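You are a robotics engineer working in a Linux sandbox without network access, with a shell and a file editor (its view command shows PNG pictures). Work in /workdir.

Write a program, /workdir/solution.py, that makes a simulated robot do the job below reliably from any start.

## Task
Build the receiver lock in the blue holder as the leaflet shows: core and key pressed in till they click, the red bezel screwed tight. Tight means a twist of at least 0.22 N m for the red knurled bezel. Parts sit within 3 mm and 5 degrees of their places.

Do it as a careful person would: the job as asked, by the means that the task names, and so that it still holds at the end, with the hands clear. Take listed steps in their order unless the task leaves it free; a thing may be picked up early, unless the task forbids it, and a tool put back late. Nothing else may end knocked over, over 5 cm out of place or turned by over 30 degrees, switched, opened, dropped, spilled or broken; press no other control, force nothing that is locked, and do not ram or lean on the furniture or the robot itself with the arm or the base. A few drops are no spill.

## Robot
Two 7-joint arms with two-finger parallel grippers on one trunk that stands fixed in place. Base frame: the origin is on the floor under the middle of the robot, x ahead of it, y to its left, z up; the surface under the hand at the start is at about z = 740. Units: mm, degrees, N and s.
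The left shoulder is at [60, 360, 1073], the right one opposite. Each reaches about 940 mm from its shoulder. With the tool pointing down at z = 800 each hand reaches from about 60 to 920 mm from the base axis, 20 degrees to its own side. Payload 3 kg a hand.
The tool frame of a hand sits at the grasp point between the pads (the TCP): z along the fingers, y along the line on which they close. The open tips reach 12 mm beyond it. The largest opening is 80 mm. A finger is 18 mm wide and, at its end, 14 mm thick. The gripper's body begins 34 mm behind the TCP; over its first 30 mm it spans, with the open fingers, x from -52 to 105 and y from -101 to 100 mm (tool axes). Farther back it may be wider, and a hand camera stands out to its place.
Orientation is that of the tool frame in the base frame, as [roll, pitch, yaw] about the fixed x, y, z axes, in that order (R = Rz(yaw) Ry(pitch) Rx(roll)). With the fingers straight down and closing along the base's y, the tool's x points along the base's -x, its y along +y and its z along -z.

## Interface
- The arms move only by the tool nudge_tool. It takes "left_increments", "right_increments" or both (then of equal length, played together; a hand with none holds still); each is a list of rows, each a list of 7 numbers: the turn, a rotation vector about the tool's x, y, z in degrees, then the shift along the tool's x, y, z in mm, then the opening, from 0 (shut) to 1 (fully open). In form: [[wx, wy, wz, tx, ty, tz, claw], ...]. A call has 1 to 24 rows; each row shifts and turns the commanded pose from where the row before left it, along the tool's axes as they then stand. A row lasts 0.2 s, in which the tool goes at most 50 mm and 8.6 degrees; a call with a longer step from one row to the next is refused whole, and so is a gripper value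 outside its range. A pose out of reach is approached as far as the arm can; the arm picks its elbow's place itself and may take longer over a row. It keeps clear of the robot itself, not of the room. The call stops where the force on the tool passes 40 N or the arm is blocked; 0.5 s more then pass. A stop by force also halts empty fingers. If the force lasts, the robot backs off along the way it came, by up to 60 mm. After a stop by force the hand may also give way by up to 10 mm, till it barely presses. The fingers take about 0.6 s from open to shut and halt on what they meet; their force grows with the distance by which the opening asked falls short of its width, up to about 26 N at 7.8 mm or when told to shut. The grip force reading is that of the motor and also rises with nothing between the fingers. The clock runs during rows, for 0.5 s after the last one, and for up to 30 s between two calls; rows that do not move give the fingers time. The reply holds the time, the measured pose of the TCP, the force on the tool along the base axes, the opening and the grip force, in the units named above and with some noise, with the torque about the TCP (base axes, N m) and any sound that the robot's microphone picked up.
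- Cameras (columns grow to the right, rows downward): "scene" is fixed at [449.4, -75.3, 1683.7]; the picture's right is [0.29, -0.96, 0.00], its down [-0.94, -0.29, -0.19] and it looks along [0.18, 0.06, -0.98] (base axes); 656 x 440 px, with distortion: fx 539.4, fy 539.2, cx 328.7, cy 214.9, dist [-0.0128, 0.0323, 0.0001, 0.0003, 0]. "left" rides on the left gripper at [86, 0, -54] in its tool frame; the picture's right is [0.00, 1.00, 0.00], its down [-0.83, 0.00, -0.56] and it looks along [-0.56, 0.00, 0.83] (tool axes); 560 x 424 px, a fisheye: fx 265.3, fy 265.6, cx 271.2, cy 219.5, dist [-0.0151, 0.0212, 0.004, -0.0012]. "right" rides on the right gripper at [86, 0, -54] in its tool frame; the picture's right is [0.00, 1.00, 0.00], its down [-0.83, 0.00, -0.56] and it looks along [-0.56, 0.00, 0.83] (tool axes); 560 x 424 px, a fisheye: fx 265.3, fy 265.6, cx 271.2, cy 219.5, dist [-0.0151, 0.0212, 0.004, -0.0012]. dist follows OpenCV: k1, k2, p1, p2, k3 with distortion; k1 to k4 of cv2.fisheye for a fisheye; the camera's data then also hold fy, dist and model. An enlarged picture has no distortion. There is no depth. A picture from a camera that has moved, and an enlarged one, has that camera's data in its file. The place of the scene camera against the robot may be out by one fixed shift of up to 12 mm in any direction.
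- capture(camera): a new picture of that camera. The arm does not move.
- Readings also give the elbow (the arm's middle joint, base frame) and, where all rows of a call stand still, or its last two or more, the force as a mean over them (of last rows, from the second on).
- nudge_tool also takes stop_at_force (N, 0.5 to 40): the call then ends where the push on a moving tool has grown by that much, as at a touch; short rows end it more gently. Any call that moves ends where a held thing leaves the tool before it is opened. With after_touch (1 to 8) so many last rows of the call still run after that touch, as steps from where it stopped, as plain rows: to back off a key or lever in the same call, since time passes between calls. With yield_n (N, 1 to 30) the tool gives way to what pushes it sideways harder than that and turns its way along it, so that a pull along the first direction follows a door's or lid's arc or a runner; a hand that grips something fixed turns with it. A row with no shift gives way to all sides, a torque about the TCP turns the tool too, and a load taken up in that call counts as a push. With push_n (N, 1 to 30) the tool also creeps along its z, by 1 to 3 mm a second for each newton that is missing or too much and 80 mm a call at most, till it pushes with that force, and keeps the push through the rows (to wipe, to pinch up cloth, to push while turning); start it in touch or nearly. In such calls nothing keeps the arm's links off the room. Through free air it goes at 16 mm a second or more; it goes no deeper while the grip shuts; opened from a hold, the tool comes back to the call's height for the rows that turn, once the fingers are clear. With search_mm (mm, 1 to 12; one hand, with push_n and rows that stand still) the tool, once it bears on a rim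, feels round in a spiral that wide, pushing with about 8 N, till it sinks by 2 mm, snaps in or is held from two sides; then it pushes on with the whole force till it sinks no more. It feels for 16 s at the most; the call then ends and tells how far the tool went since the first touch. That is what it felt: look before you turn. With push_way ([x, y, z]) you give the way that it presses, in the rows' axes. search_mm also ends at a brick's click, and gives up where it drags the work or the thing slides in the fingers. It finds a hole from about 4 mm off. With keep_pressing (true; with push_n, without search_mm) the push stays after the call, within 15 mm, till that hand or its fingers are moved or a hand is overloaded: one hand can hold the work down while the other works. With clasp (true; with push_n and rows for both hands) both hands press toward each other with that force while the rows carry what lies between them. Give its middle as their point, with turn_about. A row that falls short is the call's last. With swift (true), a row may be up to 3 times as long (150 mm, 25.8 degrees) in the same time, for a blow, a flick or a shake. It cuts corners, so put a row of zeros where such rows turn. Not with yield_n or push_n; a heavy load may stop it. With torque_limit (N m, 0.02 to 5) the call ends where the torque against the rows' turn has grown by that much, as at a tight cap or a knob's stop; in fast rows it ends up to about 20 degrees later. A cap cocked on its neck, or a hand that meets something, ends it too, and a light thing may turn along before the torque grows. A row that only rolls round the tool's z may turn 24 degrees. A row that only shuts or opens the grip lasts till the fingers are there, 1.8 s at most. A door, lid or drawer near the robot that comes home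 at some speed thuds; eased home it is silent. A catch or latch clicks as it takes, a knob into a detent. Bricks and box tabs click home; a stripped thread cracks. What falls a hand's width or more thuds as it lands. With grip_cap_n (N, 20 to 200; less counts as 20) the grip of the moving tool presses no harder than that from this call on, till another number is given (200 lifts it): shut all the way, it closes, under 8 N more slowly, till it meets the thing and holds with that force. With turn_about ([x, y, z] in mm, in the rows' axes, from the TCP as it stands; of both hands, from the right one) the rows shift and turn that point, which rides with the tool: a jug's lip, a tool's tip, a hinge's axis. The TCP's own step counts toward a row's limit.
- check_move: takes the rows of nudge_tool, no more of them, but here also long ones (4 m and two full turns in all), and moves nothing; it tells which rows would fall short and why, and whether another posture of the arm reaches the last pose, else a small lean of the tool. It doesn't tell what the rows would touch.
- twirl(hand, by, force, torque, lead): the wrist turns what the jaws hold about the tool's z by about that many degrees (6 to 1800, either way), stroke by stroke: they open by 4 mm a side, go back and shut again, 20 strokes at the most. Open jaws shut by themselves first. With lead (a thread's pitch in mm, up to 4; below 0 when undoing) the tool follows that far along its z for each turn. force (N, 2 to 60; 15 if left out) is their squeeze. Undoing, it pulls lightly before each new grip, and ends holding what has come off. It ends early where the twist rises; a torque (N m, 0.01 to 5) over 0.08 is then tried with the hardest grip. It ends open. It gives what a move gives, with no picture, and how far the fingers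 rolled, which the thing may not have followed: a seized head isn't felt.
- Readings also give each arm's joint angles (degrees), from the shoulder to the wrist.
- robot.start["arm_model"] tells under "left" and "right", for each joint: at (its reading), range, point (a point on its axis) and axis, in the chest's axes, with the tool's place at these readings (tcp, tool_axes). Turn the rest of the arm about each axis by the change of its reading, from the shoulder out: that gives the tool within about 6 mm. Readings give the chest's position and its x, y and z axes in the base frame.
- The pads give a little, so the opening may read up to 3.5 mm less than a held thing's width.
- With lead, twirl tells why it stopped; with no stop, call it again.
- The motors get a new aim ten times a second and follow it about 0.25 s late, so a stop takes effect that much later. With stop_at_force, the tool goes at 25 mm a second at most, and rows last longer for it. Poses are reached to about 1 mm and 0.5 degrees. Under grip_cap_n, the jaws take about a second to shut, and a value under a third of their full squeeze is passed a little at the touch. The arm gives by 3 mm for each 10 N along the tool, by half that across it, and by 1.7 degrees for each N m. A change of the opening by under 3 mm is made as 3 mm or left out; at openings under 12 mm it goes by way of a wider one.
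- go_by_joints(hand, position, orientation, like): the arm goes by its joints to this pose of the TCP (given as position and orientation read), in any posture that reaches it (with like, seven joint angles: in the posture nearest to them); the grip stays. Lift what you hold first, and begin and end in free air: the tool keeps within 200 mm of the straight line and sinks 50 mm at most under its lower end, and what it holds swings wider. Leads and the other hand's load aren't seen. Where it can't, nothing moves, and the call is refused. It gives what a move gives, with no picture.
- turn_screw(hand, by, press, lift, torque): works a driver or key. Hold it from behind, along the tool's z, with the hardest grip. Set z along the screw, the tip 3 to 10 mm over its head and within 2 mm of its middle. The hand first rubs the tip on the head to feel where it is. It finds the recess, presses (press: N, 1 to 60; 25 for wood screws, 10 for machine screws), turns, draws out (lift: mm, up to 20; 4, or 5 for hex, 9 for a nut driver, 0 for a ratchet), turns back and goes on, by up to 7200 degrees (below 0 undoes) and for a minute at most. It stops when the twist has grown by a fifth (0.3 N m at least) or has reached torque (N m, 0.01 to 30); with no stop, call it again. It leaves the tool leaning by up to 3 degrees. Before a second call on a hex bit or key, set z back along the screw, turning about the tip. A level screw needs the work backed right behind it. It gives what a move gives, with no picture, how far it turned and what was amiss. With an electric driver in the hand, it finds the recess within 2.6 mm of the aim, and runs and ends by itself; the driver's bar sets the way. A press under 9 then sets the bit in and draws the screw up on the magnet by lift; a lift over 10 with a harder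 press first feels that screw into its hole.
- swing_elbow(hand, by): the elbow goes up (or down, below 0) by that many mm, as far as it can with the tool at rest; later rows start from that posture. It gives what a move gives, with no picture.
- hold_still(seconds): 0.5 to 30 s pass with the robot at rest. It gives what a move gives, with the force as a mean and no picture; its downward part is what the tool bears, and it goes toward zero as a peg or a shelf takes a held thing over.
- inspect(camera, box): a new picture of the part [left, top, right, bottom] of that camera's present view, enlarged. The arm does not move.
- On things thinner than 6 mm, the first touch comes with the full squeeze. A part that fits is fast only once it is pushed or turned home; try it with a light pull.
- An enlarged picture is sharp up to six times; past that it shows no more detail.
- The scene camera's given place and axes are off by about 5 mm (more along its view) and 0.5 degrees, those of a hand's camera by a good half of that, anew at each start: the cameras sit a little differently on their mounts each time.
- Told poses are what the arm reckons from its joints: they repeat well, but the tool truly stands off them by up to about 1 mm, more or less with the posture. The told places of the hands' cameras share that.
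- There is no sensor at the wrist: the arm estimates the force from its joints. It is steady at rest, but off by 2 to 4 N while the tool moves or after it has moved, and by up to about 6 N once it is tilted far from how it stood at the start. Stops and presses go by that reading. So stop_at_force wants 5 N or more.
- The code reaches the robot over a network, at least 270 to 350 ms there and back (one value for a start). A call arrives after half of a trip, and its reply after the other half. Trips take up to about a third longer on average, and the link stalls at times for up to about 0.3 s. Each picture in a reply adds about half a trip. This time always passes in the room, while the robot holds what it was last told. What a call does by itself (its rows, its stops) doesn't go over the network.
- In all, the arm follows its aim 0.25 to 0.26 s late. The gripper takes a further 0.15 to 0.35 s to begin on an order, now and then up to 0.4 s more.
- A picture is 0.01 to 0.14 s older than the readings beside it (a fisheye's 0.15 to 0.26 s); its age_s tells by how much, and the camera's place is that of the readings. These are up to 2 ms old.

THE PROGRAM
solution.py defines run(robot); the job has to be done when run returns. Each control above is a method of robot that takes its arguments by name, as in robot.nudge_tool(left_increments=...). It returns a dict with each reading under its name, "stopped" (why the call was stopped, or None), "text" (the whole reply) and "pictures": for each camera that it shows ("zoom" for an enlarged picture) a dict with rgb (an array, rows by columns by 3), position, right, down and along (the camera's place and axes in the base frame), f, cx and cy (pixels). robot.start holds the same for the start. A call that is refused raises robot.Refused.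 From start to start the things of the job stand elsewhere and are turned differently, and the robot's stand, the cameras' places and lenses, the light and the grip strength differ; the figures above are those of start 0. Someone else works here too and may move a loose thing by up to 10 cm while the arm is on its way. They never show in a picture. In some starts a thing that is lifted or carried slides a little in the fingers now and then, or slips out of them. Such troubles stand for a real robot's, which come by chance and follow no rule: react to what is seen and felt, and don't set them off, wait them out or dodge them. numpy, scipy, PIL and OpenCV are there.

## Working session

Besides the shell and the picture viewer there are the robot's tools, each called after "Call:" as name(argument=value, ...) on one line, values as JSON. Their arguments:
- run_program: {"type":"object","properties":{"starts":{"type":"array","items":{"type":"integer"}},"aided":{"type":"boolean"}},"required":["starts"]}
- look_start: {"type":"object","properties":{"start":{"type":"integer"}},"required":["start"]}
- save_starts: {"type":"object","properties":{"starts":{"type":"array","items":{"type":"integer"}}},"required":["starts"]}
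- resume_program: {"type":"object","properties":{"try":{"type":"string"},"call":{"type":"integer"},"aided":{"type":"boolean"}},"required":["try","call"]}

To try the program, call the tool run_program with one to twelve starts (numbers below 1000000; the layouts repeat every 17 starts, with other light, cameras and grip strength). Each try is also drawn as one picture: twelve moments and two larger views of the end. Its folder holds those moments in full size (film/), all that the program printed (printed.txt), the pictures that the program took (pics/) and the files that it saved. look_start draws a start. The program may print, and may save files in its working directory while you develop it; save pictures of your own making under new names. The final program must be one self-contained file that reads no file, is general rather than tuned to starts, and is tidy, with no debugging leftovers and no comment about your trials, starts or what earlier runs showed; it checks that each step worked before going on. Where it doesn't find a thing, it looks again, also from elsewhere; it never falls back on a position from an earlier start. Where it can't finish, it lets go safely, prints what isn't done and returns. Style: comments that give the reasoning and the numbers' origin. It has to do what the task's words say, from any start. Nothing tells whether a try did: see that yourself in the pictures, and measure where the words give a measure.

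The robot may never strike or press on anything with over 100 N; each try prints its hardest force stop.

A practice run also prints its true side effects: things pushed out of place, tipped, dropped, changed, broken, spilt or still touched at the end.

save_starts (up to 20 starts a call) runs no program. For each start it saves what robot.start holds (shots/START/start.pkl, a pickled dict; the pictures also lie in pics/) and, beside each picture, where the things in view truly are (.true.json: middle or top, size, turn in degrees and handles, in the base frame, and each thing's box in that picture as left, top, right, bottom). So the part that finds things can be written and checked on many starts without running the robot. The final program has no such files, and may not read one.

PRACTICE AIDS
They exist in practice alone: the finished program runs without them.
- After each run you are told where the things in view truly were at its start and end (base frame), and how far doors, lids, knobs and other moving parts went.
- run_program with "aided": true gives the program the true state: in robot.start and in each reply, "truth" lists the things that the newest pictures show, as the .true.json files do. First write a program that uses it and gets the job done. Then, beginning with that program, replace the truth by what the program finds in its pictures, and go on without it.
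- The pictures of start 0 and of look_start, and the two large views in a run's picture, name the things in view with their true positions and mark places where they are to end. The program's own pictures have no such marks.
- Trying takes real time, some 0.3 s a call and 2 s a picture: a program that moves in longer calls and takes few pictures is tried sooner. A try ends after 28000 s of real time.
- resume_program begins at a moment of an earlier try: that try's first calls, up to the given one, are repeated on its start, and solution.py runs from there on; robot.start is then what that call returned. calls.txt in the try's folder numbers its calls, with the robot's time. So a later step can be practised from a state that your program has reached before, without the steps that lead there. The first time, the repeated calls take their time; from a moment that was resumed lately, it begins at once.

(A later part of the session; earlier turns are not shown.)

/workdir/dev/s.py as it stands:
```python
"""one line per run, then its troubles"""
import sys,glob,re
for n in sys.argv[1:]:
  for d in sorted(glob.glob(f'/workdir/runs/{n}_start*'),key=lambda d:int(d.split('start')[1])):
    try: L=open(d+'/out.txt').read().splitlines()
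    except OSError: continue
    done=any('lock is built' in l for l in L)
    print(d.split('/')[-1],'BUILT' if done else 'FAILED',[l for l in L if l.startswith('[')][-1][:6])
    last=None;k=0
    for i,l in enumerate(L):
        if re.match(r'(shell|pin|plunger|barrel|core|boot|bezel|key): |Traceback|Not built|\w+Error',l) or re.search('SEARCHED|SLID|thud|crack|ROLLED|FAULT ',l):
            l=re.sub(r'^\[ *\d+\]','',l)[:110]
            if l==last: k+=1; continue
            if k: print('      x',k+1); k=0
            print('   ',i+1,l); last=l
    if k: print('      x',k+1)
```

Call:
run_program(starts=[48,49,37,43,45,47], aided=true)

```text
start 48: the program ran to its end; ended at 1176 s after 550 calls; force stops 0; side effects: none; picture: runs/026_start48/film.png
truly, at the start (base frame, mm): blue lock holder middle [781.0, -32.0, 756.0], turned 96.0 degrees; chrome lock shell middle [782.0, 335.0, 779.0], turned -90.0 degrees; long steel pin middle [850.0, 262.0, 765.0], turned 1.0 degrees; dark plunger middle [865.0, 142.0, 759.0], turned 161.0 degrees; brass barrel middle [690.0, 137.0, 762.0], turned -140.0 degrees; rubber boot middle [730.0, 387.0, 758.0], turned 32.0 degrees; black faced core middle [744.0, 161.0, 758.0], turned -63.0 degrees; red knurled bezel middle [686.0, 278.0, 756.0], turned 50.0 degrees; orange key middle [708.0, 180.0, 775.0], turned -90.0 degrees; receiver parts board middle [772.0, 255.0, 752.0], turned -90.0 degrees
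truly, at the end (base frame, mm): blue lock holder middle [781.0, -32.0, 756.0], turned 96.0 degrees; chrome lock shell middle [788.0, -90.0, 790.0], turned -84.0 degrees; long steel pin middle [781.0, -36.0, 771.0], turned 6.0 degrees; brass barrel middle [788.0, -90.0, 807.0], turned -85.0 degrees; rubber boot middle [787.0, -90.0, 797.0], turned -44.0 degrees; black faced core middle [788.0, -90.0, 814.0], turned 92.0 degrees; red knurled bezel middle [788.0, -90.0, 817.0], turned -36.0 degrees; orange key middle [788.0, -89.0, 833.0], turned -85.0 degrees; green t-shirt middle [713.0, -547.0, 781.0], its own corners (two of the hem, then the upper outer ends) [[844.0, -548.0, 743.0], [697.0, -571.0, 742.0], [810.0, -442.0, 741.0], [798.0, -613.0, 741.0]], the middle of its top edge [583.0, -521.0, 748.0], 13% lying open

start 49: the program ran to its end; ended at 1057 s after 479 calls; force stops 0; side effects: none; picture: runs/026_start49/film.png
truly, at the start (base frame, mm): blue lock holder middle [613.0, -129.0, 756.0], turned 78.0 degrees; chrome lock shell middle [694.0, 110.0, 779.0], turned 79.0 degrees; long steel pin middle [743.0, 162.0, 765.0], turned 3.0 degrees; dark plunger middle [675.0, 220.0, 759.0], turned 31.0 degrees; brass barrel middle [608.0, 290.0, 750.0], turned -3.0 degrees; rubber boot middle [543.0, 212.0, 758.0], turned -1.0 degrees; black faced core middle [646.0, 63.0, 758.0], turned 48.0 degrees; red knurled bezel middle [583.0, 128.0, 756.0], turned -157.0 degrees; orange key middle [601.0, 80.0, 775.0], turned -90.0 degrees; receiver lock leaflet middle [918.0, -48.0, 873.0], turned -91.0 degrees; receiver parts board middle [665.0, 155.0, 752.0], turned -90.0 degrees
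truly, at the end (base frame, mm): blue lock holder middle [613.0, -129.0, 756.0], turned 78.0 degrees; chrome lock shell middle [600.0, -185.0, 790.0], turned 78.0 degrees; long steel pin middle [612.0, -134.0, 771.0], turned -12.0 degrees; dark plunger middle [601.0, -185.0, 784.0], turned -2.0 degrees; brass barrel middle [601.0, -185.0, 807.0], turned -104.0 degrees; rubber boot middle [601.0, -185.0, 797.0], turned -62.0 degrees; black faced core middle [601.0, -185.0, 814.0], turned 73.0 degrees; red knurled bezel middle [600.0, -185.0, 817.0], turned 150.0 degrees; orange key middle [601.0, -185.0, 832.0], turned -102.0 degrees; green t-shirt middle [613.0, -647.0, 781.0], its own corners (two of the hem, then the upper outer ends) [[744.0, -648.0, 743.0], [597.0, -671.0, 742.0], [709.0, -542.0, 741.0], [698.0, -714.0, 741.0]], the middle of its top edge [482.0, -621.0, 748.0], 13% lying open

start 37: the program ran to its end; ended at 1100 s after 513 calls; force stops 0; side effects: none; picture: runs/026_start37/film.png
truly, at the start (base frame, mm): blue lock holder middle [663.0, -221.0, 756.0], turned -53.0 degrees; chrome lock shell middle [637.0, 139.0, 779.0], turned 113.0 degrees; long steel pin middle [728.0, 64.0, 765.0], turned 3.0 degrees; dark plunger middle [629.0, 59.0, 759.0], turned -110.0 degrees; brass barrel middle [787.0, 50.0, 750.0], turned -95.0 degrees; rubber boot middle [583.0, 121.0, 762.0], turned -88.0 degrees; black faced core middle [652.0, -103.0, 748.0], turned 111.0 degrees; red knurled bezel middle [733.0, 183.0, 755.0], turned -44.0 degrees; orange key middle [590.0, -24.0, 775.0], turned -88.0 degrees; receiver parts board middle [651.0, 54.0, 752.0], turned -88.0 degrees
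truly, at the end (base frame, mm): blue lock holder middle [663.0, -221.0, 756.0], turned -53.0 degrees; chrome lock shell middle [628.0, -176.0, 790.0], turned 127.0 degrees; long steel pin middle [661.0, -218.0, 771.0], turned -143.0 degrees; brass barrel middle [628.0, -176.0, 807.0], turned 125.0 degrees; rubber boot middle [628.0, -176.0, 797.0], turned -111.0 degrees; black faced core middle [628.0, -176.0, 814.0], turned 122.0 degrees; red knurled bezel middle [628.0, -176.0, 817.0], turned -143.0 degrees; orange key middle [628.0, -176.0, 833.0], turned -52.0 degrees; green t-shirt middle [613.0, -747.0, 781.0], its own corners (two of the hem, then the upper outer ends) [[744.0, -748.0, 743.0], [597.0, -771.0, 742.0], [710.0, -642.0, 741.0], [698.0, -813.0, 741.0]], the middle of its top edge [483.0, -721.0, 748.0], 13% lying open

start 43: the program ran to its end; ended at 1056 s after 499 calls; force stops 0; side effects: none; picture: runs/026_start43/film.png
truly, at the start (base frame, mm): blue lock holder middle [658.0, -65.0, 756.0], turned 16.0 degrees; chrome lock shell middle [665.0, 353.0, 779.0], turned 61.0 degrees; long steel pin middle [743.0, 262.0, 765.0], turned 1.0 degrees; dark plunger middle [773.0, 152.0, 759.0], turned 84.0 degrees; brass barrel middle [557.0, 209.0, 762.0], turned -88.0 degrees; rubber boot middle [713.0, 144.0, 762.0], turned 173.0 degrees; black faced core middle [636.0, 251.0, 758.0], turned 62.0 degrees; red knurled bezel middle [591.0, 124.0, 753.0], turned 162.0 degrees; orange key middle [601.0, 180.0, 775.0], turned -90.0 degrees; receiver parts board middle [665.0, 255.0, 752.0], turned -90.0 degrees; receiver lock leaflet middle [906.0, 74.0, 873.0], turned -88.0 degrees
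truly, at the end (base frame, mm): blue lock holder middle [658.0, -65.0, 756.0], turned 16.0 degrees; chrome lock shell middle [603.0, -80.0, 790.0], turned 16.0 degrees; long steel pin middle [654.0, -66.0, 771.0], turned -74.0 degrees; rubber boot middle [603.0, -80.0, 797.0], turned 152.0 degrees; black faced core middle [603.0, -80.0, 814.0], turned -168.0 degrees; red knurled bezel middle [603.0, -80.0, 817.0], turned 160.0 degrees; orange key middle [603.0, -80.0, 833.0], turned -162.0 degrees; green t-shirt middle [613.0, -547.0, 781.0], its own corners (two of the hem, then the upper outer ends) [[744.0, -548.0, 743.0], [597.0, -571.0, 742.0], [709.0, -442.0, 741.0], [698.0, -614.0, 741.0]], the middle of its top edge [482.0, -521.0, 748.0], 13% lying open; receiver parts board middle [666.0, 255.0, 752.0], turned -90.0 degrees

start 45: the program ran to its end; ended at 1282 s after 617 calls; force stops 0; side effects: none; picture: runs/026_start45/film.png
truly, at the start (base frame, mm): blue lock holder middle [711.0, -180.0, 756.0], turned 131.0 degrees; chrome lock shell middle [807.0, -33.0, 775.0], turned -65.0 degrees; long steel pin middle [793.0, 112.0, 765.0], turned 3.0 degrees; dark plunger middle [743.0, 162.0, 759.0], turned -153.0 degrees; brass barrel middle [703.0, 224.0, 762.0], turned -177.0 degrees; rubber boot middle [659.0, 217.0, 762.0], turned 82.0 degrees; black faced core middle [717.0, 44.0, 758.0], turned -25.0 degrees; red knurled bezel middle [668.0, 125.0, 756.0], turned 94.0 degrees; orange key middle [651.0, 30.0, 775.0], turned -90.0 degrees; receiver parts board middle [715.0, 105.0, 752.0], turned -90.0 degrees
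truly, at the end (base frame, mm): blue lock holder middle [711.0, -180.0, 756.0], turned 131.0 degrees; chrome lock shell middle [749.0, -223.0, 790.0], turned -50.0 degrees; long steel pin middle [714.0, -183.0, 771.0], turned 41.0 degrees; rubber boot middle [749.0, -223.0, 797.0], turned 17.0 degrees; black faced core middle [748.0, -223.0, 814.0], turned 125.0 degrees; red knurled bezel middle [749.0, -223.0, 817.0], turned 31.0 degrees; orange key middle [748.0, -223.0, 833.0], turned -50.0 degrees; green t-shirt middle [663.0, -697.0, 781.0], its own corners (two of the hem, then the upper outer ends) [[794.0, -698.0, 743.0], [647.0, -721.0, 742.0], [759.0, -592.0, 741.0], [748.0, -764.0, 741.0]], the middle of its top edge [532.0, -671.0, 748.0], 13% lying open

start 47: the program ran to its end; ended at 169 s after 87 calls; force stops 0; side effects: none; picture: runs/026_start47/film.png
truly, at the start (base frame, mm): blue lock holder middle [662.0, -140.0, 756.0], turned -179.0 degrees; chrome lock shell middle [683.0, 221.0, 779.0], turned 106.0 degrees; long steel pin middle [735.0, 165.0, 765.0], turned 7.0 degrees; dark plunger middle [733.0, 258.0, 759.0], turned 161.0 degrees; brass barrel middle [709.0, 42.0, 762.0], turned -35.0 degrees; rubber boot middle [603.0, 250.0, 762.0], turned 49.0 degrees; black faced core middle [645.0, 52.0, 758.0], turned -165.0 degrees; red knurled bezel middle [586.0, 125.0, 756.0], turned 12.0 degrees; orange key middle [602.0, 71.0, 775.0], turned -85.0 degrees; receiver parts board middle [658.0, 151.0, 752.0], turned -85.0 degrees
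truly, at the end (base frame, mm): blue lock holder middle [662.0, -140.0, 756.0], turned -179.0 degrees; chrome lock shell middle [500.0, 0.0, 770.0], turned 90.0 degrees; long steel pin middle [735.0, 165.0, 765.0], turned 7.0 degrees; dark plunger middle [733.0, 258.0, 759.0], turned 161.0 degrees; brass barrel middle [709.0, 42.0, 762.0], turned -35.0 degrees; rubber boot middle [603.0, 250.0, 762.0], turned 49.0 degrees; black faced core middle [645.0, 52.0, 758.0], turned -165.0 degrees; red knurled bezel middle [586.0, 125.0, 756.0], turned 12.0 degrees; orange key middle [602.0, 71.0, 775.0], turned -85.0 degrees; green t-shirt middle [613.0, -647.0, 781.0], its own corners (two of the hem, then the upper outer ends) [[744.0, -648.0, 743.0], [597.0, -671.0, 742.0], [710.0, -542.0, 741.0], [698.0, -713.0, 741.0]], the middle of its top edge [483.0, -621.0, 748.0], 13% lying open
```

```bash
cd /workdir; ls; ls dev; python3 dev/s.py 026
```

```text
dev
pics
runs
shots
solution.py
start0
tmp
__pycache__
build.py
e1.py
e2.py
e3.py
ed.py
exp.py
faults.py
final_025.py
go.py
lib0.py
main.py
meas.py
models_dev.py
mont.py
off.py
p1_geometry.py
p2_models.py
p3_vision.py
p4_search.py
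p5_arm.py
p6_grips.py
p7_scene.py
p8_job.py
p9_dev.py
parts_dev.py
r14.sh
rec.py
s.py
strip.py
stub.py
sv.py
t1.py
t10.py
t11.py
t12.py
t13.py
t14.py
t15.py
t16.py
t17.py
t18.py
t19.py
t2.py
t20.py
t21.py
t22.py
t23.py
t24.py
t25.py
t26.py
t27.py
t28.py
t29.py
t3.py
t30.py
t31.py
t32.py
t33.py
t34.py
t4.py
t5.py
t6.py
t7.py
t8.py
t9.py
v.sh
x1.py
x2.py
x3.py
x4.py
026_start37 BUILT [1545]
    144 plunger: stopped in row 6 (right hand): the held thing left the tool; the commanded pose is now the measured o
    271 FAULT barrel 20
    289  ROLLED 66.37 23.17 [ 0.01 -0.17 22.96]
    293 barrel: this may not be the barrel
    363  SLID [-1.23 -0.12 -0.44] [-0.12 -0.16  0.41]
    364  ROLLED 46.69 42.08 [-0.56  0.03 -0.03]
    535  SLID [0.27 0.07 9.65] [-0.11 -1.51 -0.36]
    539  SLID [ 1.43 -0.2  -0.66] [-0.42  1.83  1.18]
    556  SEARCHED [-1.71  0.56  0.8 ] [ 0.1 -0.6  3.1] left tool went since the first touch: [-1.6, 1.5, -23.3]
026_start43 BUILT [1522]
    200 FAULT barrel 20
    218  ROLLED 36.71 9.52 [ 0.03 -0.07 22.8 ]
    222 barrel: there is no way to take the barrel
      x 2
    304 FAULT core -14
    437 bezel: the bezel isn't as it was
      x 2
    459 bezel: the bezel isn't where it was
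026_start45 BUILT [1696]
    227 FAULT barrel 20
    246  ROLLED 60.83 16.98 [ 0.02  0.13 23.11]
    325 core: stopped in row 4 (left hand): the held thing left the tool; the commanded pose is now the measured one
    367 core: stopped (left hand): the held thing left the tool; the commanded pose is now the measured one
    412 FAULT core -14
    415  ROLLED 52.48 27.18 [0.36 2.22 0.13]
    417 core: the core has slid
026_start47 FAILED [ 337]
    66  SEARCHED [-1.55 -0.84  9.49] [-0.9 -1.7  0.3] , -140.0]
    71 shell: the shell didn't go in
    75 shell: the shell doesn't show in the fingers
      x 13
    125 Not built in: shell, pin, plunger, barrel, core, boot, bezel, key
026_start48 BUILT [1546]
    221 FAULT barrel 20
    240  ROLLED 46.81 13.03 [ 0.09  0.23 22.31]
    244 barrel: this may not be the barrel
    306  ROLLED 132.4 122.14 [ 0.02  0.01 27.3 ]
    415  SLID [0.12 0.02 7.14] [0.08 0.42 0.02]
    553  SLID [ 0.29 -0.11 -4.01] [ 0.39  2.66 -0.8 ]
026_start49 BUILT [1442]
    193 FAULT barrel 20
    213  ROLLED 62.27 34.3 [ 0.06  0.23 19.56]
    267  ROLLED 19.13 5.31 [-0.02  1.23 -0.07]
    305 FAULT core 25
    338  ROLLED 63.38 47.19 [ 0.04  0.06 28.56]
```

```bash
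cd /workdir; cat dev/v.sh; wc -l dev/p*.py
```

```text
#!/bin/bash
# compact view of a run's log
cut -c1-${W:-190} runs/$1/out.txt | grep -v '^    s' | grep -v hint | grep -v '] at ' | grep -v swung | grep -v SAVED
   369 dev/p1_geometry.py
   168 dev/p2_models.py
   277 dev/p3_vision.py
   203 dev/p4_search.py
   409 dev/p5_arm.py
   172 dev/p6_grips.py
   288 dev/p7_scene.py
   423 dev/p8_job.py
    44 dev/p9_dev.py
    47 dev/parts_dev.py
  2400 total
```

```bash
cd /workdir; W=230 dev/v.sh 026_start47; ls runs/026_start47 | head -80
```

```text
FAULTS {'barrel': 20, 'none': 0}
[   0] ===== shell 0.0
[  11] calibrated right 0.77 [-0.9   3.22 -2.29]
[  29] calibrated left 0.76 [ 2.46 -1.97  5.39]
[  61] fixtures (0.61, [919.0, -5.0], -88) (0.56, [657.0, 151.0], -85)
[  68] fixtures holder 0.59 3418.79 [ 660.17 -140.41] -178.41
[ 150] found bezel 0.64 0.64
[ 150] found barrel 0.51 0.5
[ 150] found shell 0.88 0.47
[ 150] found boot 0.49 0.49
[ 150] found core 0.49 0.22
[ 150] found plunger 0.48 0.17
[ 173] truly [([683.0, 221.0, 779.0], 0, 106.0)]
[ 174] near board 0.59 1105.11 [1.15 0.21 0.25]
[ 177] examined shell 0.6 [683.11 221.22 780.39] [-0. -0.  1.]
[ 177] advance [  24.5  -360.98   -9.05] 0.33
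[ 178] pick shell left 0.65 40 [ 0.34 -0.39 44.95] [-0.11  0.13 -0.98]
[ 185] aim 0.66 0.66 620.11 [-0.43 -0.36 -0.29] [-0.12  0.27  0.05]
[ 189] aim 0.66 0.65 576.51 [ 0.05  0.01 -0.06] [-0.03  0.02  0.01]
[ 198] closed 0 29.6 34.0 [-2.6  0.7 -1.6]
[ 204] held 0.57 0.48 [-0.16  0.    0.03] [0.13 0.21 0.07] 29.6 34.6
[ 204] seating 0.62 10.07
[ 215] held 0.62 0.47 [-0.21 -0.03  0.17] [-0.03  0.09 -0.21] 29.6 34.1
[ 215] holder 0.58 701.11 [2.   0.95 0.16] [ 0.09  0.01 -0.5 ]
[ 215] holder last 0.58
[ 228] held 0.64 0.49 [ 0.12  0.05 -0.07] [-0.05  0.01  0.2 ] 29.6 33.9
[ 228] holder 0.65 1220.14 [ 0.04 -0.2   0.32] [0.09 0.06 0.22]
[ 228] holder last 0.75
[ 236] lined up [0.08 0.03 2.19] [-0.04 -0.03  0.08] [-1.6 -0.8 -1.1]
[ 239] call nudge_tool left 114.1 None stopped in row 7 (left hand): the force on the tool changed by as much as was asked; the commanded pose now li
[ 242] call nudge_tool left 116.4 None stopped in row 7 (left hand): the force on the tool changed by as much as was asked; the commanded pose now li
[ 242] lowered 2 [ 0.85 -0.64  9.69] [-1.7 -0.4  0.4]
[ 257] call nudge_tool left 123.8 None stopped in row 2 (left hand): it sank and bears again, or is held from two sides; the commanded pose is now th
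[ 257] SEARCHED [-1.55 -0.84  9.49] [-0.9 -1.7  0.3] , -140.0]
the left tool went since the first touch: [-2.1, 0.0, 0.0]
chest position: [0.1, -0.1, 1073.1]
chest axes: [[1.0, 0.0, 0.0001], [0.0, 1.0, 0.0], [-0.0001, 0.0, 1.0]]
stopped in row 2 (left hand): it sank and bears again, or is held from two sides; the commanded pose is now the measured one
shell: the shell didn't go in
[ 262] TROUBLE [([720.0, -139.0, 803.0], 0, 2.0)]
[ 264] held 0.11 0.1 [-0.51  0.06 -0.24] [ 0.99 -3.5  -2.68] 25.6 34.0
shell: the shell doesn't show in the fingers
[ 266] TROUBLE [([720.0, -139.0, 803.0], 0, 2.0)]
[ 268] held 0.11 0.1 [-0.68  0.03 -0.13] [ 1.08 -3.42 -2.2 ] 25.6 34.0
shell: the shell doesn't show in the fingers
[ 270] TROUBLE [([720.0, -139.0, 803.0], 0, 2.0)]
[ 272] held 0.11 0.1 [-0.63  0.03 -0.13] [ 1.02 -3.37 -2.54] 25.6 34.0
shell: the shell doesn't show in the fingers
[ 274] TROUBLE [([720.0, -139.0, 803.0], 0, 2.0)]
[ 276] held 0.11 0.1 [-0.67  0.03 -0.1 ] [ 1.12 -3.4  -2.26] 25.6 34.0
shell: the shell doesn't show in the fingers
[ 278] TROUBLE [([720.0, -139.0, 803.0], 0, 2.0)]
[ 280] held 0.11 0.1 [-0.66  0.04 -0.1 ] [ 1.   -3.31 -2.67] 25.6 34.0
shell: the shell doesn't show in the fingers
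[ 283] TROUBLE [([720.0, -139.0, 803.0], 0, 2.0)]
[ 285] held 0.11 0.1 [-0.6   0.03 -0.19] [ 1.05 -3.46 -2.44] 25.6 34.0
shell: the shell doesn't show in the fingers
[ 287] TROUBLE [([720.0, -139.0, 803.0], 0, 2.0)]
[ 289] held 0.11 0.1 [-0.61  0.04 -0.18] [ 1.06 -3.44 -2.39] 25.6 34.0
shell: the shell doesn't show in the fingers
[ 291] TROUBLE [([720.0, -139.0, 803.0], 0, 2.0)]
[ 293] held 0.11 0.1 [-0.71  0.02 -0.1 ] [ 1.04 -3.31 -2.35] 25.6 34.0
shell: the shell doesn't show in the fingers
[ 295] TROUBLE [([720.0, -139.0, 803.0], 0, 2.0)]
[ 296] held 0.11 0.1 [-0.68  0.02 -0.1 ] [ 0.96 -3.24 -2.57] 25.6 34.0
shell: the shell doesn't show in the fingers
[ 299] TROUBLE [([720.0, -139.0, 803.0], 0, 2.0)]
[ 301] held 0.11 0.1 [-0.61  0.03 -0.12] [ 1.07 -3.36 -2.61] 25.6 34.0
shell: the shell doesn't show in the fingers
[ 303] TROUBLE [([720.0, -139.0, 803.0], 0, 2.0)]
[ 305] held 0.11 0.1 [-0.62  0.02 -0.13] [ 1.05 -3.37 -2.52] 25.6 34.0
shell: the shell doesn't show in the fingers
[ 307] TROUBLE [([720.0, -139.0, 803.0], 0, 2.0)]
[ 309] held 0.11 0.1 [-0.72  0.02 -0.08] [ 1.   -3.28 -2.37] 25.6 34.0
shell: the shell doesn't show in the fingers
[ 310] TROUBLE [([720.0, -139.0, 803.0], 0, 2.0)]
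[ 312] held 0.11 0.1 [-0.66  0.04 -0.13] [ 1.13 -3.42 -2.27] 25.6 34.0
shell: the shell doesn't show in the fingers
[ 314] TROUBLE [([720.0, -139.0, 803.0], 0, 2.0)]
Not built in: shell, pin, plunger, barrel, core, boot, bezel, key
[ 314] set down shell [499.66  -0.34 785.36] [ 0.13  0.12 -0.98] -10.16
[ 326] call nudge_tool left 156.5 None stopped in row 3 (left hand): the force on the tool changed by as much as was asked; the commanded pose now li
[ 329] call nudge_tool left 158.5 None stopped in row 5 (left hand): the force on the tool changed by as much as was asked; the commanded pose now li
calls.txt
d001_survey.pkl
d002_holder.pkl
d003_examine.pkl
d004_aim.pkl
d005_aim.pkl
d006_held.pkl
d007_held.pkl
d008_lock.pkl
d009_held.pkl
d010_lock.pkl
d011_held.pkl
d012_held.pkl
d013_held.pkl
d014_held.pkl
d015_held.pkl
d016_held.pkl
d017_held.pkl
d018_held.pkl
d019_held.pkl
d020_held.pkl
d021_held.pkl
d022_held.pkl
d023_held.pkl
film
film.png
log.pkl
out.txt
pics
printed.txt
s001_examine.jpg
s002_examine.jpg
s003_aim.jpg
s004_aim.jpg
s005_held.jpg
s006_held.jpg
s007_target.jpg
s008_held.jpg
s009_target.jpg
s010_held.jpg
s011_held.jpg
s012_held.jpg
s013_held.jpg
s014_held.jpg
s015_held.jpg
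s016_held.jpg
s017_held.jpg
s018_held.jpg
s019_held.jpg
s020_held.jpg
s021_held.jpg
s022_held.jpg
shell.pkl
solution.py
```

```bash
cd /workdir; cat dev/p8_job.py
```

```text
# ----------------------------------------------------------------------------
# The job
# ----------------------------------------------------------------------------


class Job(Scene):
    """Builds the lock, part by part."""

    def __init__(self, robot):
        super().__init__(robot)
        self.builder = self.arms[0]  # the arm that last worked on the lock
        self.fast = set()  # the parts that have clicked or were screwed tight

    # -- taking

    def seatings(self, arm, part, grips):
        """For each grip: the cost of building the part in by it, and the best turn of the seat."""
        period = part.shape.period
        rolls = np.array([[turn(Z, roll - (0 if period else heading(grip.pose[:3, 1])))
                           for roll in range(0, 360, period or 15)] for grip in grips])
        tools = (self.seat(part) @ rolls @ np.array([grip.pose for grip in grips])[:, None])
        # Grips that differ only by a turn about a round part's axis give the same tool poses.
        tools, back = np.unique(tools.reshape(-1, 4, 4).round(4) + 0.0, axis=0, return_inverse=True)
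        steep = np.flatnonzero(tools[:, 2, 2] < -0.75)
        costs = np.full(len(tools), np.inf)
        if len(steep):
            low, high = (shift(z=z) @ tools[steep] for z in (part.guided - 2, part.mouth + 45))
            joints, strain = arm.strain(np.vstack([low, high]))
            gap = room(low, grips[0].width + 6, self.things(part.name), limit=1)
            costs[steep] = strain.reshape(2, -1).max(axis=0) + np.where(gap > 0.5, 0, np.inf) \
                + 8 * (1 + low[:, 2, 2]) + np.abs(joints[:len(low), 6] - arm.joints[6]) / 400
        costs = costs[back.ravel()].reshape(len(grips), -1)
        return costs.min(axis=1), rolls[np.arange(len(grips)), costs.argmin(axis=1)]

    def seatable(self, arm, part, pose):
        """The grips by which this arm could build the part in."""
        grips = building_grips(part, pose)
        return [Grip(grip.pose, grip.width, grip.cost + cost)
                for grip, cost in zip(grips, self.seatings(arm, part, grips)[0]) if cost < np.inf]

    def choose(self, part):
        """An arm and a grip: to build the part in, else to hand it over, else to lay it nearer."""
        pose, things = self.world[part.name][1], self.things(part.name)

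        def best(options):
            options = [(grip.cost, k, arm, grip) for k, (arm, grip) in enumerate(options) if grip]
            return min(options)[2:] if options else None

        def first(arm, grips, wanted=lambda grip: True, slack=1.2):
            return arm, next(filter(wanted, with_room(part, pose, grips, things, slack)), None)

        final = {arm: self.seatable(arm, part, pose) for arm in self.arms}
        steep = {arm: [grip for grip in final[arm] if (pose @ grip.pose)[2, 2] < -0.7]
                 for arm in self.arms}
        choice = best(first(arm, reachable(arm, pose, steep[arm]), slack=0) for arm in self.arms)
        if choice and choice[1].cost < 6:
            return choice
        grips = lifting_grips(part, pose)
        grips = {arm: reachable(arm, pose, grips) for arm in self.arms}
        if abs(part.hold[2][0]) > 45 or pose[2, 2] < 0.8:
            choice = best(first(arm, grips[arm], lambda grip, arm=arm: beside(
                final[arm.other], grip.pose, grip.width)) for arm in self.arms
                if final[arm.other]) or choice
        choice = choice or best(first(arm, grips[arm]) for arm in self.arms)
        if not choice and self.troubles % 3 == 2:  # something else may have been taken for it
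            self.mistakes.append((part.name, middle_of(self.world[part.name])))
            raise Moved(f"this may not be the {part.name}")
        if not choice:
            raise Trouble(f"there is no way to take the {part.name}")
        return choice

    def close_in(self, arm, part, grip):
        """Come along the fingers' axis to the grip, looking twice on the way, and close."""
        shape, pose = self.world[part.name]
        arm.set_opening(max(grip.opening, min(grip.opening + 20, 45)))
        views = []
        for back, go in ((70, arm.travel), (30, arm.move)):
            go(pose @ grip.pose @ shift(z=-back))
            views.append(arm.photograph(apply(pose, shape.middle), shape.radius + 8))
            dump("aim", self, views=views, part=part, truth=truth(arm, part.name))
            pose = self.see_again(part, views)
            if back == 70:
                arm.set_opening(grip.opening)
        goal = pose @ grip.pose
        arm.sneak(goal, -goal[:3, 2], 22, 13, 6, 2.5, 0)
        log("at grip", (inverse(goal) @ arm.pose)[:3, 3], arm.force)
        held = inverse(arm.pose) @ pose
        for k, opening in enumerate(BOOT_GRIPS if shape is BOOT else [0]):
            if k:  # the fingers make no change of under 3 mm, so they go by way of a wider opening
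                arm.set_opening(grip.opening)
            arm.set_opening(opening)
            log("closed", opening, arm.opening, arm.squeeze, arm.force)
            if arm.squeeze > 1.5:
                break
        if not (arm.is_gripping and grip.width - 4 < arm.opening < grip.width + 1.5):
            arm.set_opening(grip.opening)
            raise Trouble(f"the fingers didn't close on the {part.name}")
        held[1, 3] -= apply(held, grip.pose[2, 3] * Z)[1]  # closing has brought it to the middle
        arm.held = (shape, held)
        del self.world[part.name]

    def pick_up(self, part):
        for other in PARTS:  # the fingers may have to pass close by the neighbours
            if other.name in set(self.world) - set(self.built) - self.examined - {part.name} \
                    and gap_between(self.world[part.name], self.world[other.name]) < 22:
                with suppress(Moved):
                    self.examine(other)
        arm, grip = self.choose(part)
        log("pick", part.name, arm.side, grip.cost, grip.opening, grip.pose[:3, 3], grip.pose[:3, 2])
        arm.other.park()
        pose = self.world[part.name][1]
        self.close_in(arm, part, grip)
        up = pose[:3, 2] if pose[2, 2] > 0.99 else Z  # the key has to be drawn along its slot
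        if arm.feel_along(30 * up, 15, stride=5):
            self.world[part.name] = (part.shape, arm.pose @ arm.held[1])
            arm.let_go()
            raise Trouble(f"the {part.name} is caught")

    def hand_over(self, giver, part):
        """Pass the part to the other hand; False if there is no way to."""
        taker, held = giver.other, giver.held[1]
        grips = self.seatable(taker, part, giver.pose @ held)
        grips = beside(grips, inverse(held), giver.opening + 1)
        plan = grips and meeting(giver, taker, grips, self.things())
        if not plan:
            return False
        log("meet", plan[0][:3, 3], plan[0][:3, 2], plan[1].cost, (plan[0] @ held @ plan[1].pose)[:3, 2])
        giver.travel(plan[0])
        self.see_held(giver, part)
        if difference(part.shape, held, giver.held[1]) > 3:
            raise Trouble(f"the {part.name} has slid")
        # A round part's own frame is set anew at each look; the grip goes by the one before.
        pose = giver.pose @ giver.held[1] @ turn(Z, 0 if part.shape.period else
                                                 heading((inverse(giver.held[1]) @ held)[:3, 0]))
        self.world[part.name] = (part.shape, pose)
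        try:
            self.close_in(taker, part, plan[1])
        finally:
            self.world.pop(part.name, None)
        giver.let_go()
        giver.park()
        return True

    def set_down(self, arm, part):
        """Put the part on the table where both hands reach it.

        The fingers point down, or lean so that the part lands as it can rest, if the hand has
        room for that.
        """
        shape, held = arm.held
        axis = (DOWN @ held)[:3, 2]
        lean = angle_between(axis, Z)
        tips = [apply(pose, FINGER.skin) for pose in finger_poses(np.eye(4), arm.opening)]
        for angle in (min((stance - lean for stance in part.stances), key=abs), 0):
            tool = turn(unit(np.cross(Z, axis)), angle) @ DOWN
            lowest = apply(tool, np.vstack([apply(held, shape.skin), *tips]))[:, 2].min()
            if abs(angle) < 40 and apply(tool, HAND.skin)[:, 2].min() > lowest + 5:
                break
        pose = shift(*-apply(tool @ held, shape.middle)[:2], TABLE_Z - lowest) @ tool @ held
        things = self.things("table")
        spots = np.array([shift(x, y) for x in range(440, 620, 30) for y in range(-120, 121, 30)])
        free = clearance(spots, apply(pose, shape.skin[::8]), things, limit=45)
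        spot = spots[np.argmax(free - np.hypot(spots[:, 0, 3] - 540, spots[:, 1, 3]) / 20)]
        tools = np.array([spot @ turn(Z, yaw) @ pose @ inverse(held) for yaw in range(0, 360, 20)])
        joints, strain = arm.strain(tools)
        strain += np.abs(joints - arm.joints).max(axis=1) / 150
        strain[room(tools, arm.opening + 8, things) < 5] = np.inf
        tool = tools[strain.argmin()]
        log("set down", part.name, tool[:3, 3], tool[:3, 2], angle)
        arm.other.park()
        arm.travel(shift(z=20) @ tool)
        arm.feel(shift(z=4) @ tool, 8, stride=3)
        arm.feel_along(-5 * Z, 6, stride=0.7)
        arm.relax()
        self.world[part.name] = (shape, arm.pose @ held)
        arm.let_go()

    def pass_on(self, arm, part):
        """Bring the held part one step nearer to being built in."""
        self.see_held(arm, part)
        grip = Grip(inverse(arm.held[1]), arm.opening)
        cost, roll = self.seatings(arm, part, [grip])
        lean = angle_between(-grip.pose[:3, 2], Z)
        log("seating", cost[0], lean)
        if cost[0] < np.inf and min(abs(lean - wanted) for wanted in part.hold[2]) < 9:
            self.insert(arm, part, roll[0])
        elif not self.hand_over(arm, part):
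            self.set_down(arm, part)
            self.vary()

    # -- building in

    def line_up(self, arm, part, roll):
        """Bring the part over its seat, measuring both in the same pictures.

        Returns the pose of the tool at which the part would be in its seat.
        """
        seated = self.seat(part) @ roll @ inverse(arm.held[1])
        arm.travel(shift(z=part.mouth + 45) @ seated)
        # Pictures are to take in the part and what it will first touch: the pin, both its rests.
        mouth = apply(shift(z=part.mouth) @ self.seat(part), PIN.middle * (part.name == "pin"))
        views = []
        for radius in (75, part.shape.radius + 20):
            if views:
                arm.sneak(shift(z=part.mouth) @ seated, Z, 20, 14, 9)
            views.append(arm.photograph((middle_of(arm.outline()[3]) + mouth) / 2, radius))
            old = arm.held[1]
            self.see_held(arm, part, views[-1])
            if difference(part.shape, old, arm.held[1]) > 3:
                raise Trouble(f"the {part.name} has slid")
            views[-1].screens.append((part.shape, views[-1].tool @ arm.held[1]))
            self.see_lock(views)
            shot(views[-1], [self.world[n] for n in ("holder", *self.built)], "target")
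            seated = self.seat(part) @ roll @ inverse(arm.held[1])
        arm.sneak(shift(z=part.mouth) @ seated, Z, 6, 3.5, 2)
        log("lined up", apply(arm.pose @ arm.held[1], 0 * Z) - self.seat(part)[:3, 3] - part.mouth * Z, turn_of(arm.pose @ inverse(seated)), arm.force)
        return seated

    def insert(self, arm, part, roll):
        arm.other.park()
        self.builder, clicks = arm, arm.clicks
        seated = self.line_up(arm, part, roll)

        def height():
            return arm.pose[2, 3] - seated[2, 3]

        # The part goes down to its seat, or till the fingers are about to touch the lock.
        heights = np.arange(0, part.mouth, 0.5)
        gaps = room([shift(z=z) @ seated for z in heights], arm.opening + 1, self.things(), limit=1)
        stop = max(heights[gaps < 1].max(initial=0) + 0.5, part.lowest)
        for stride in (1.5, 0.7):  # the second go makes sure that a touch was one
            if not arm.feel_along((stop - height()) * Z, 7, stride):
                break
        log("lowered", stop, arm.pose[:3, 3] - seated[:3, 3], arm.force)
        stuck = max(stop + 2, part.guided)
        if height() > stuck and part.name not in ("pin", "boot"):
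            arm.nudge(arm.still(2), push_n=7, search_mm=2.5, push_way=(-arm.pose[2, :3]).tolist())
            log("SEARCHED", arm.pose[:3, 3] - seated[:3, 3], arm.force, arm.readings["text"][-300:])
        if height() > stuck:
            arm.feel_along((part.mouth + 25 - height()) * Z, 20, stride=4)
            raise Trouble(f"the {part.name} didn't go in")
        if part.name in ("shell", "pin", "bezel"):
            arm.feel_along(-(height() + 2) * Z, 6, stride=0.6)
            log("down", arm.pose[:3, 3] - seated[:3, 3], arm.force)
        if part.name in ("core", "key"):
            # Each step adds 5 N. A click takes up to about 25 N; after it, 10 N seat the part.
            for _ in range(16):
                log("press", arm.pose[2, 3], arm.force, arm.clicks - clicks)
                if arm.force[2] > (9 if arm.clicks > clicks else 31) \
                        or arm.feel_along(-1.5 * Z, 30, stride=0.75):
                    break
            if arm.clicks > clicks:
                self.fast.add(part.name)
            log("pressed", arm.pose[:3, 3] - seated[:3, 3], arm.force)
        arm.relax()
        self.put_in(part, self.seat(part))
        arm.let_go()

    def stand_over(self, poses, opening):
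        """Bring an empty hand 35 mm over the easiest of these poses; returns arm and pose."""
        poses, costs = np.array(poses), []
        for arm in self.arms:
            joints, strain = arm.strain(np.vstack([poses, poses @ shift(z=-35)]))
            strain += np.abs(joints - arm.joints).max(axis=1) / 200
            costs.append(strain.reshape(2, -1).max(axis=0))
        costs = np.where(room(poses, opening, self.things(), limit=1) < 0.5, np.inf, costs)
        costs += 8 * (1 + poses[:, 2, 2])
        if costs.min() == np.inf:
            raise Trouble("neither hand can get to the lock")
        side, k = np.unravel_index(costs.argmin(), costs.shape)
        self.builder = arm = self.arms[side]
        arm.other.park()
        arm.set_opening(opening)
        arm.travel(shift(z=35) @ poses[k])
        return arm, poses[k]

    def push_pin(self, distance):
        """Slide the pin along the rests with the shut fingers till its shoulder meets the shell.

        The holder would slide at about 15 N, so the push ends at 7 N.
        """
        holder = self.world["holder"][1]
        end = apply(inverse(holder) @ self.world["pin"][1], PIN.high * Z)[0]
        # The fingertips stay 3 mm over the rail; their sides start 5 mm behind the pin's head.
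        arm, start = self.stand_over([holder @ shift(end + 8.6 + 5, 0, 34) @ turn(Y, lean)
                                      @ turn(Z, yaw) @ DOWN for yaw in (0, 180)
                                      for lean in (0, -15, 15)], 0)
        way = -holder[:3, 0]
        arm.sneak(start, Z, 12, 4, 0)
        arm.feel(shift(*(max(distance, 1) * way)) @ start, 8)
        arm.feel(shift(*((distance + 9) * way)) @ start, 7, stride=0.5)
        log("pushed", distance, (arm.pose - start)[:3, 3] @ way, arm.force)
        arm.move(shift(*(-5 * way)) @ arm.pose)
        arm.withdraw(60)
        arm.set_opening(FULL_OPENING)

    def tighten(self, part):
        """Screw the bezel down its thread, which has a pitch of 2 mm, till it is tight."""
        axis = self.home(part)
        height = (inverse(axis) @ self.world["bezel"][1])[2, 3] + part.hold[0]
        arm, start = self.stand_over([axis @ grip_pose(height, part.hold[1], roll, 0)
                                      for roll in range(0, 360, 20)], 46)
        arm.sneak(start, Z, 20)
        view = arm.photograph(axis[:3, 3], 45)
        self.see_lock([view])
        start = self.home(part) @ inverse(axis) @ start
        arm.sneak(start, Z, 13, 8, 3.5, 0)

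        def reaches(torque, by):
            reply = arm.call("twirl", hand=arm.side, by=by, force=20, torque=torque, lead=2)
            log("twirl", torque, reply["fingers rolled"], reply["strokes"], arm.pose[:3, 3] - start[:3, 3], arm.force, arm.opening)
            return "torque asked" in (reply["stopped"] or "")

        # It runs freely for three turns. Then half as much again as is asked for gives a margin;
        # if the fingers slip before that, the lower torques tell whether they have done enough.
        if any(reaches(0.7 * TIGHT, 700) for _ in range(3)) \
                and any(reaches(margin * TIGHT, 80) for margin in (1.5, 1.25, 1.05)):
            self.fast.add(part.name)
        arm.let_go()

    def advance(self, part):
        """Whether the part, as it was just seen, is home; if not, do what it needs next."""
        pose = self.world[part.name][1]
        off = inverse(self.home(part)) @ pose
        height = off[2, 3]
        log("advance", off[:3, 3], angle_between(off[:3, 2], Z))
        in_line = math.hypot(*off[:2, 3]) < 3.5 and angle_between(off[:3, 2], Z) < 5 and height > -9
        # Heights are seen to about 1 mm, the plunger's in its bore less well. A barrel whose lugs
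        # have missed their notches stands 4 mm too high, a bezel on top of its thread 3.4 mm.
        leeway = {"pin": 2, "plunger": 9, "barrel": 2, "bezel": 2}.get(part.name, 3)
        loose = part.name in ("core", "bezel", "key") and part.name not in self.fast
        if in_line and height < leeway and not loose:
            roll = heading(off[:3, 0]) if part.shape.period else 0
            self.put_in(part, self.home(part) @ turn(Z, roll))
            return True
        self.examined.discard(part.name)
        self.fast.discard(part.name)
        if in_line and part.name == "pin" and height < PIN_STROKE + 12:
            self.put_in(part, pose)
            self.push_pin(height)
        elif in_line and part.name == "bezel" and height < 6.5:
            self.put_in(part, pose)
            self.tighten(part)
        else:  # it is still loose, or it is taken out to be put in anew
            self.pick_up(part)
        return False

    # -- the whole

    def vary(self):
        """See to it that the next try isn't the same as the last."""
        self.troubles += 1
        for arm in self.arms:
            arm.whim = 0.35 * turn(Z, 137.5 * self.troubles)[:3, 0]

    def recover(self, part):
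        """Get clear after a trouble, and note what has left the fingers."""
        self.vary()
        for arm in sorted(self.arms, key=lambda arm: bool(arm.held)):
            if arm.held and not arm.is_gripping:
                if math.dist((arm.pose @ arm.held[1])[:2, 3], self.seat(part)[:2, 3]) < 10:
                    self.put_in(part, self.seat(part))  # it may have fallen into its place
                arm.held = None
            if arm.room(arm.pose)[0] < 12:
                arm.feel(arm.pose @ shift(z=-40), 20, stride=5)

    def build(self, part):
        """Take the steps that the part's state calls for till it is built in, or give up."""
        limit, stale = self.troubles + 14, "holder" not in self.world
        for arm in self.arms:
            arm.whim = 0 * X
        for _ in range(80):
            carrier = next((arm for arm in self.arms if arm.held), None)
            try:
                for arm in self.arms:
                    if arm.mount is MOUNT:
                        arm.calibrate()
                if stale or not (carrier or part.name in self.world):
                    self.survey(part)
                    stale = False
                elif carrier:
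                    self.pass_on(carrier, part)
                elif part.name in self.built:
                    self.review(self.builder, part)
                elif part.name not in self.examined:
                    self.examine(part)
                elif self.advance(part):
                    return True
            except (Trouble, LookupError, ValueError) as trouble:  # these too: nothing left to fit
                print(f"{part.name}: {trouble}")
                if not isinstance(trouble, Trouble): log(__import__("traceback").format_exc())
                log("TROUBLE", truth(self.arms[0], part.name, True))
                stale = stale or isinstance(trouble, Moved)
                with suppress(Trouble):
                    self.recover(part)
            if self.troubles >= limit:
                break
        return False

    def clear_hands(self, part):
        """Put down what is still held and take both hands out of the way."""
        for arm in self.arms:
            for _ in range(4):
                try:
                    if arm.held:
                        self.set_down(arm, part)
                    arm.park()
                    break
                except Trouble:
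                    with suppress(Trouble):
                        self.recover(part)


def run(robot):
    job = Job(robot)
    for k, part in enumerate(PARTS):
        log("=====", part.name, job.arms[0].readings["time_s"]); checkpoint(job, part.name)
        if not job.build(part):
            print("Not built in:", ", ".join(left.name for left in PARTS[k:]))
            break
    else:
        print("The lock is built.")
    job.clear_hands(part)
```

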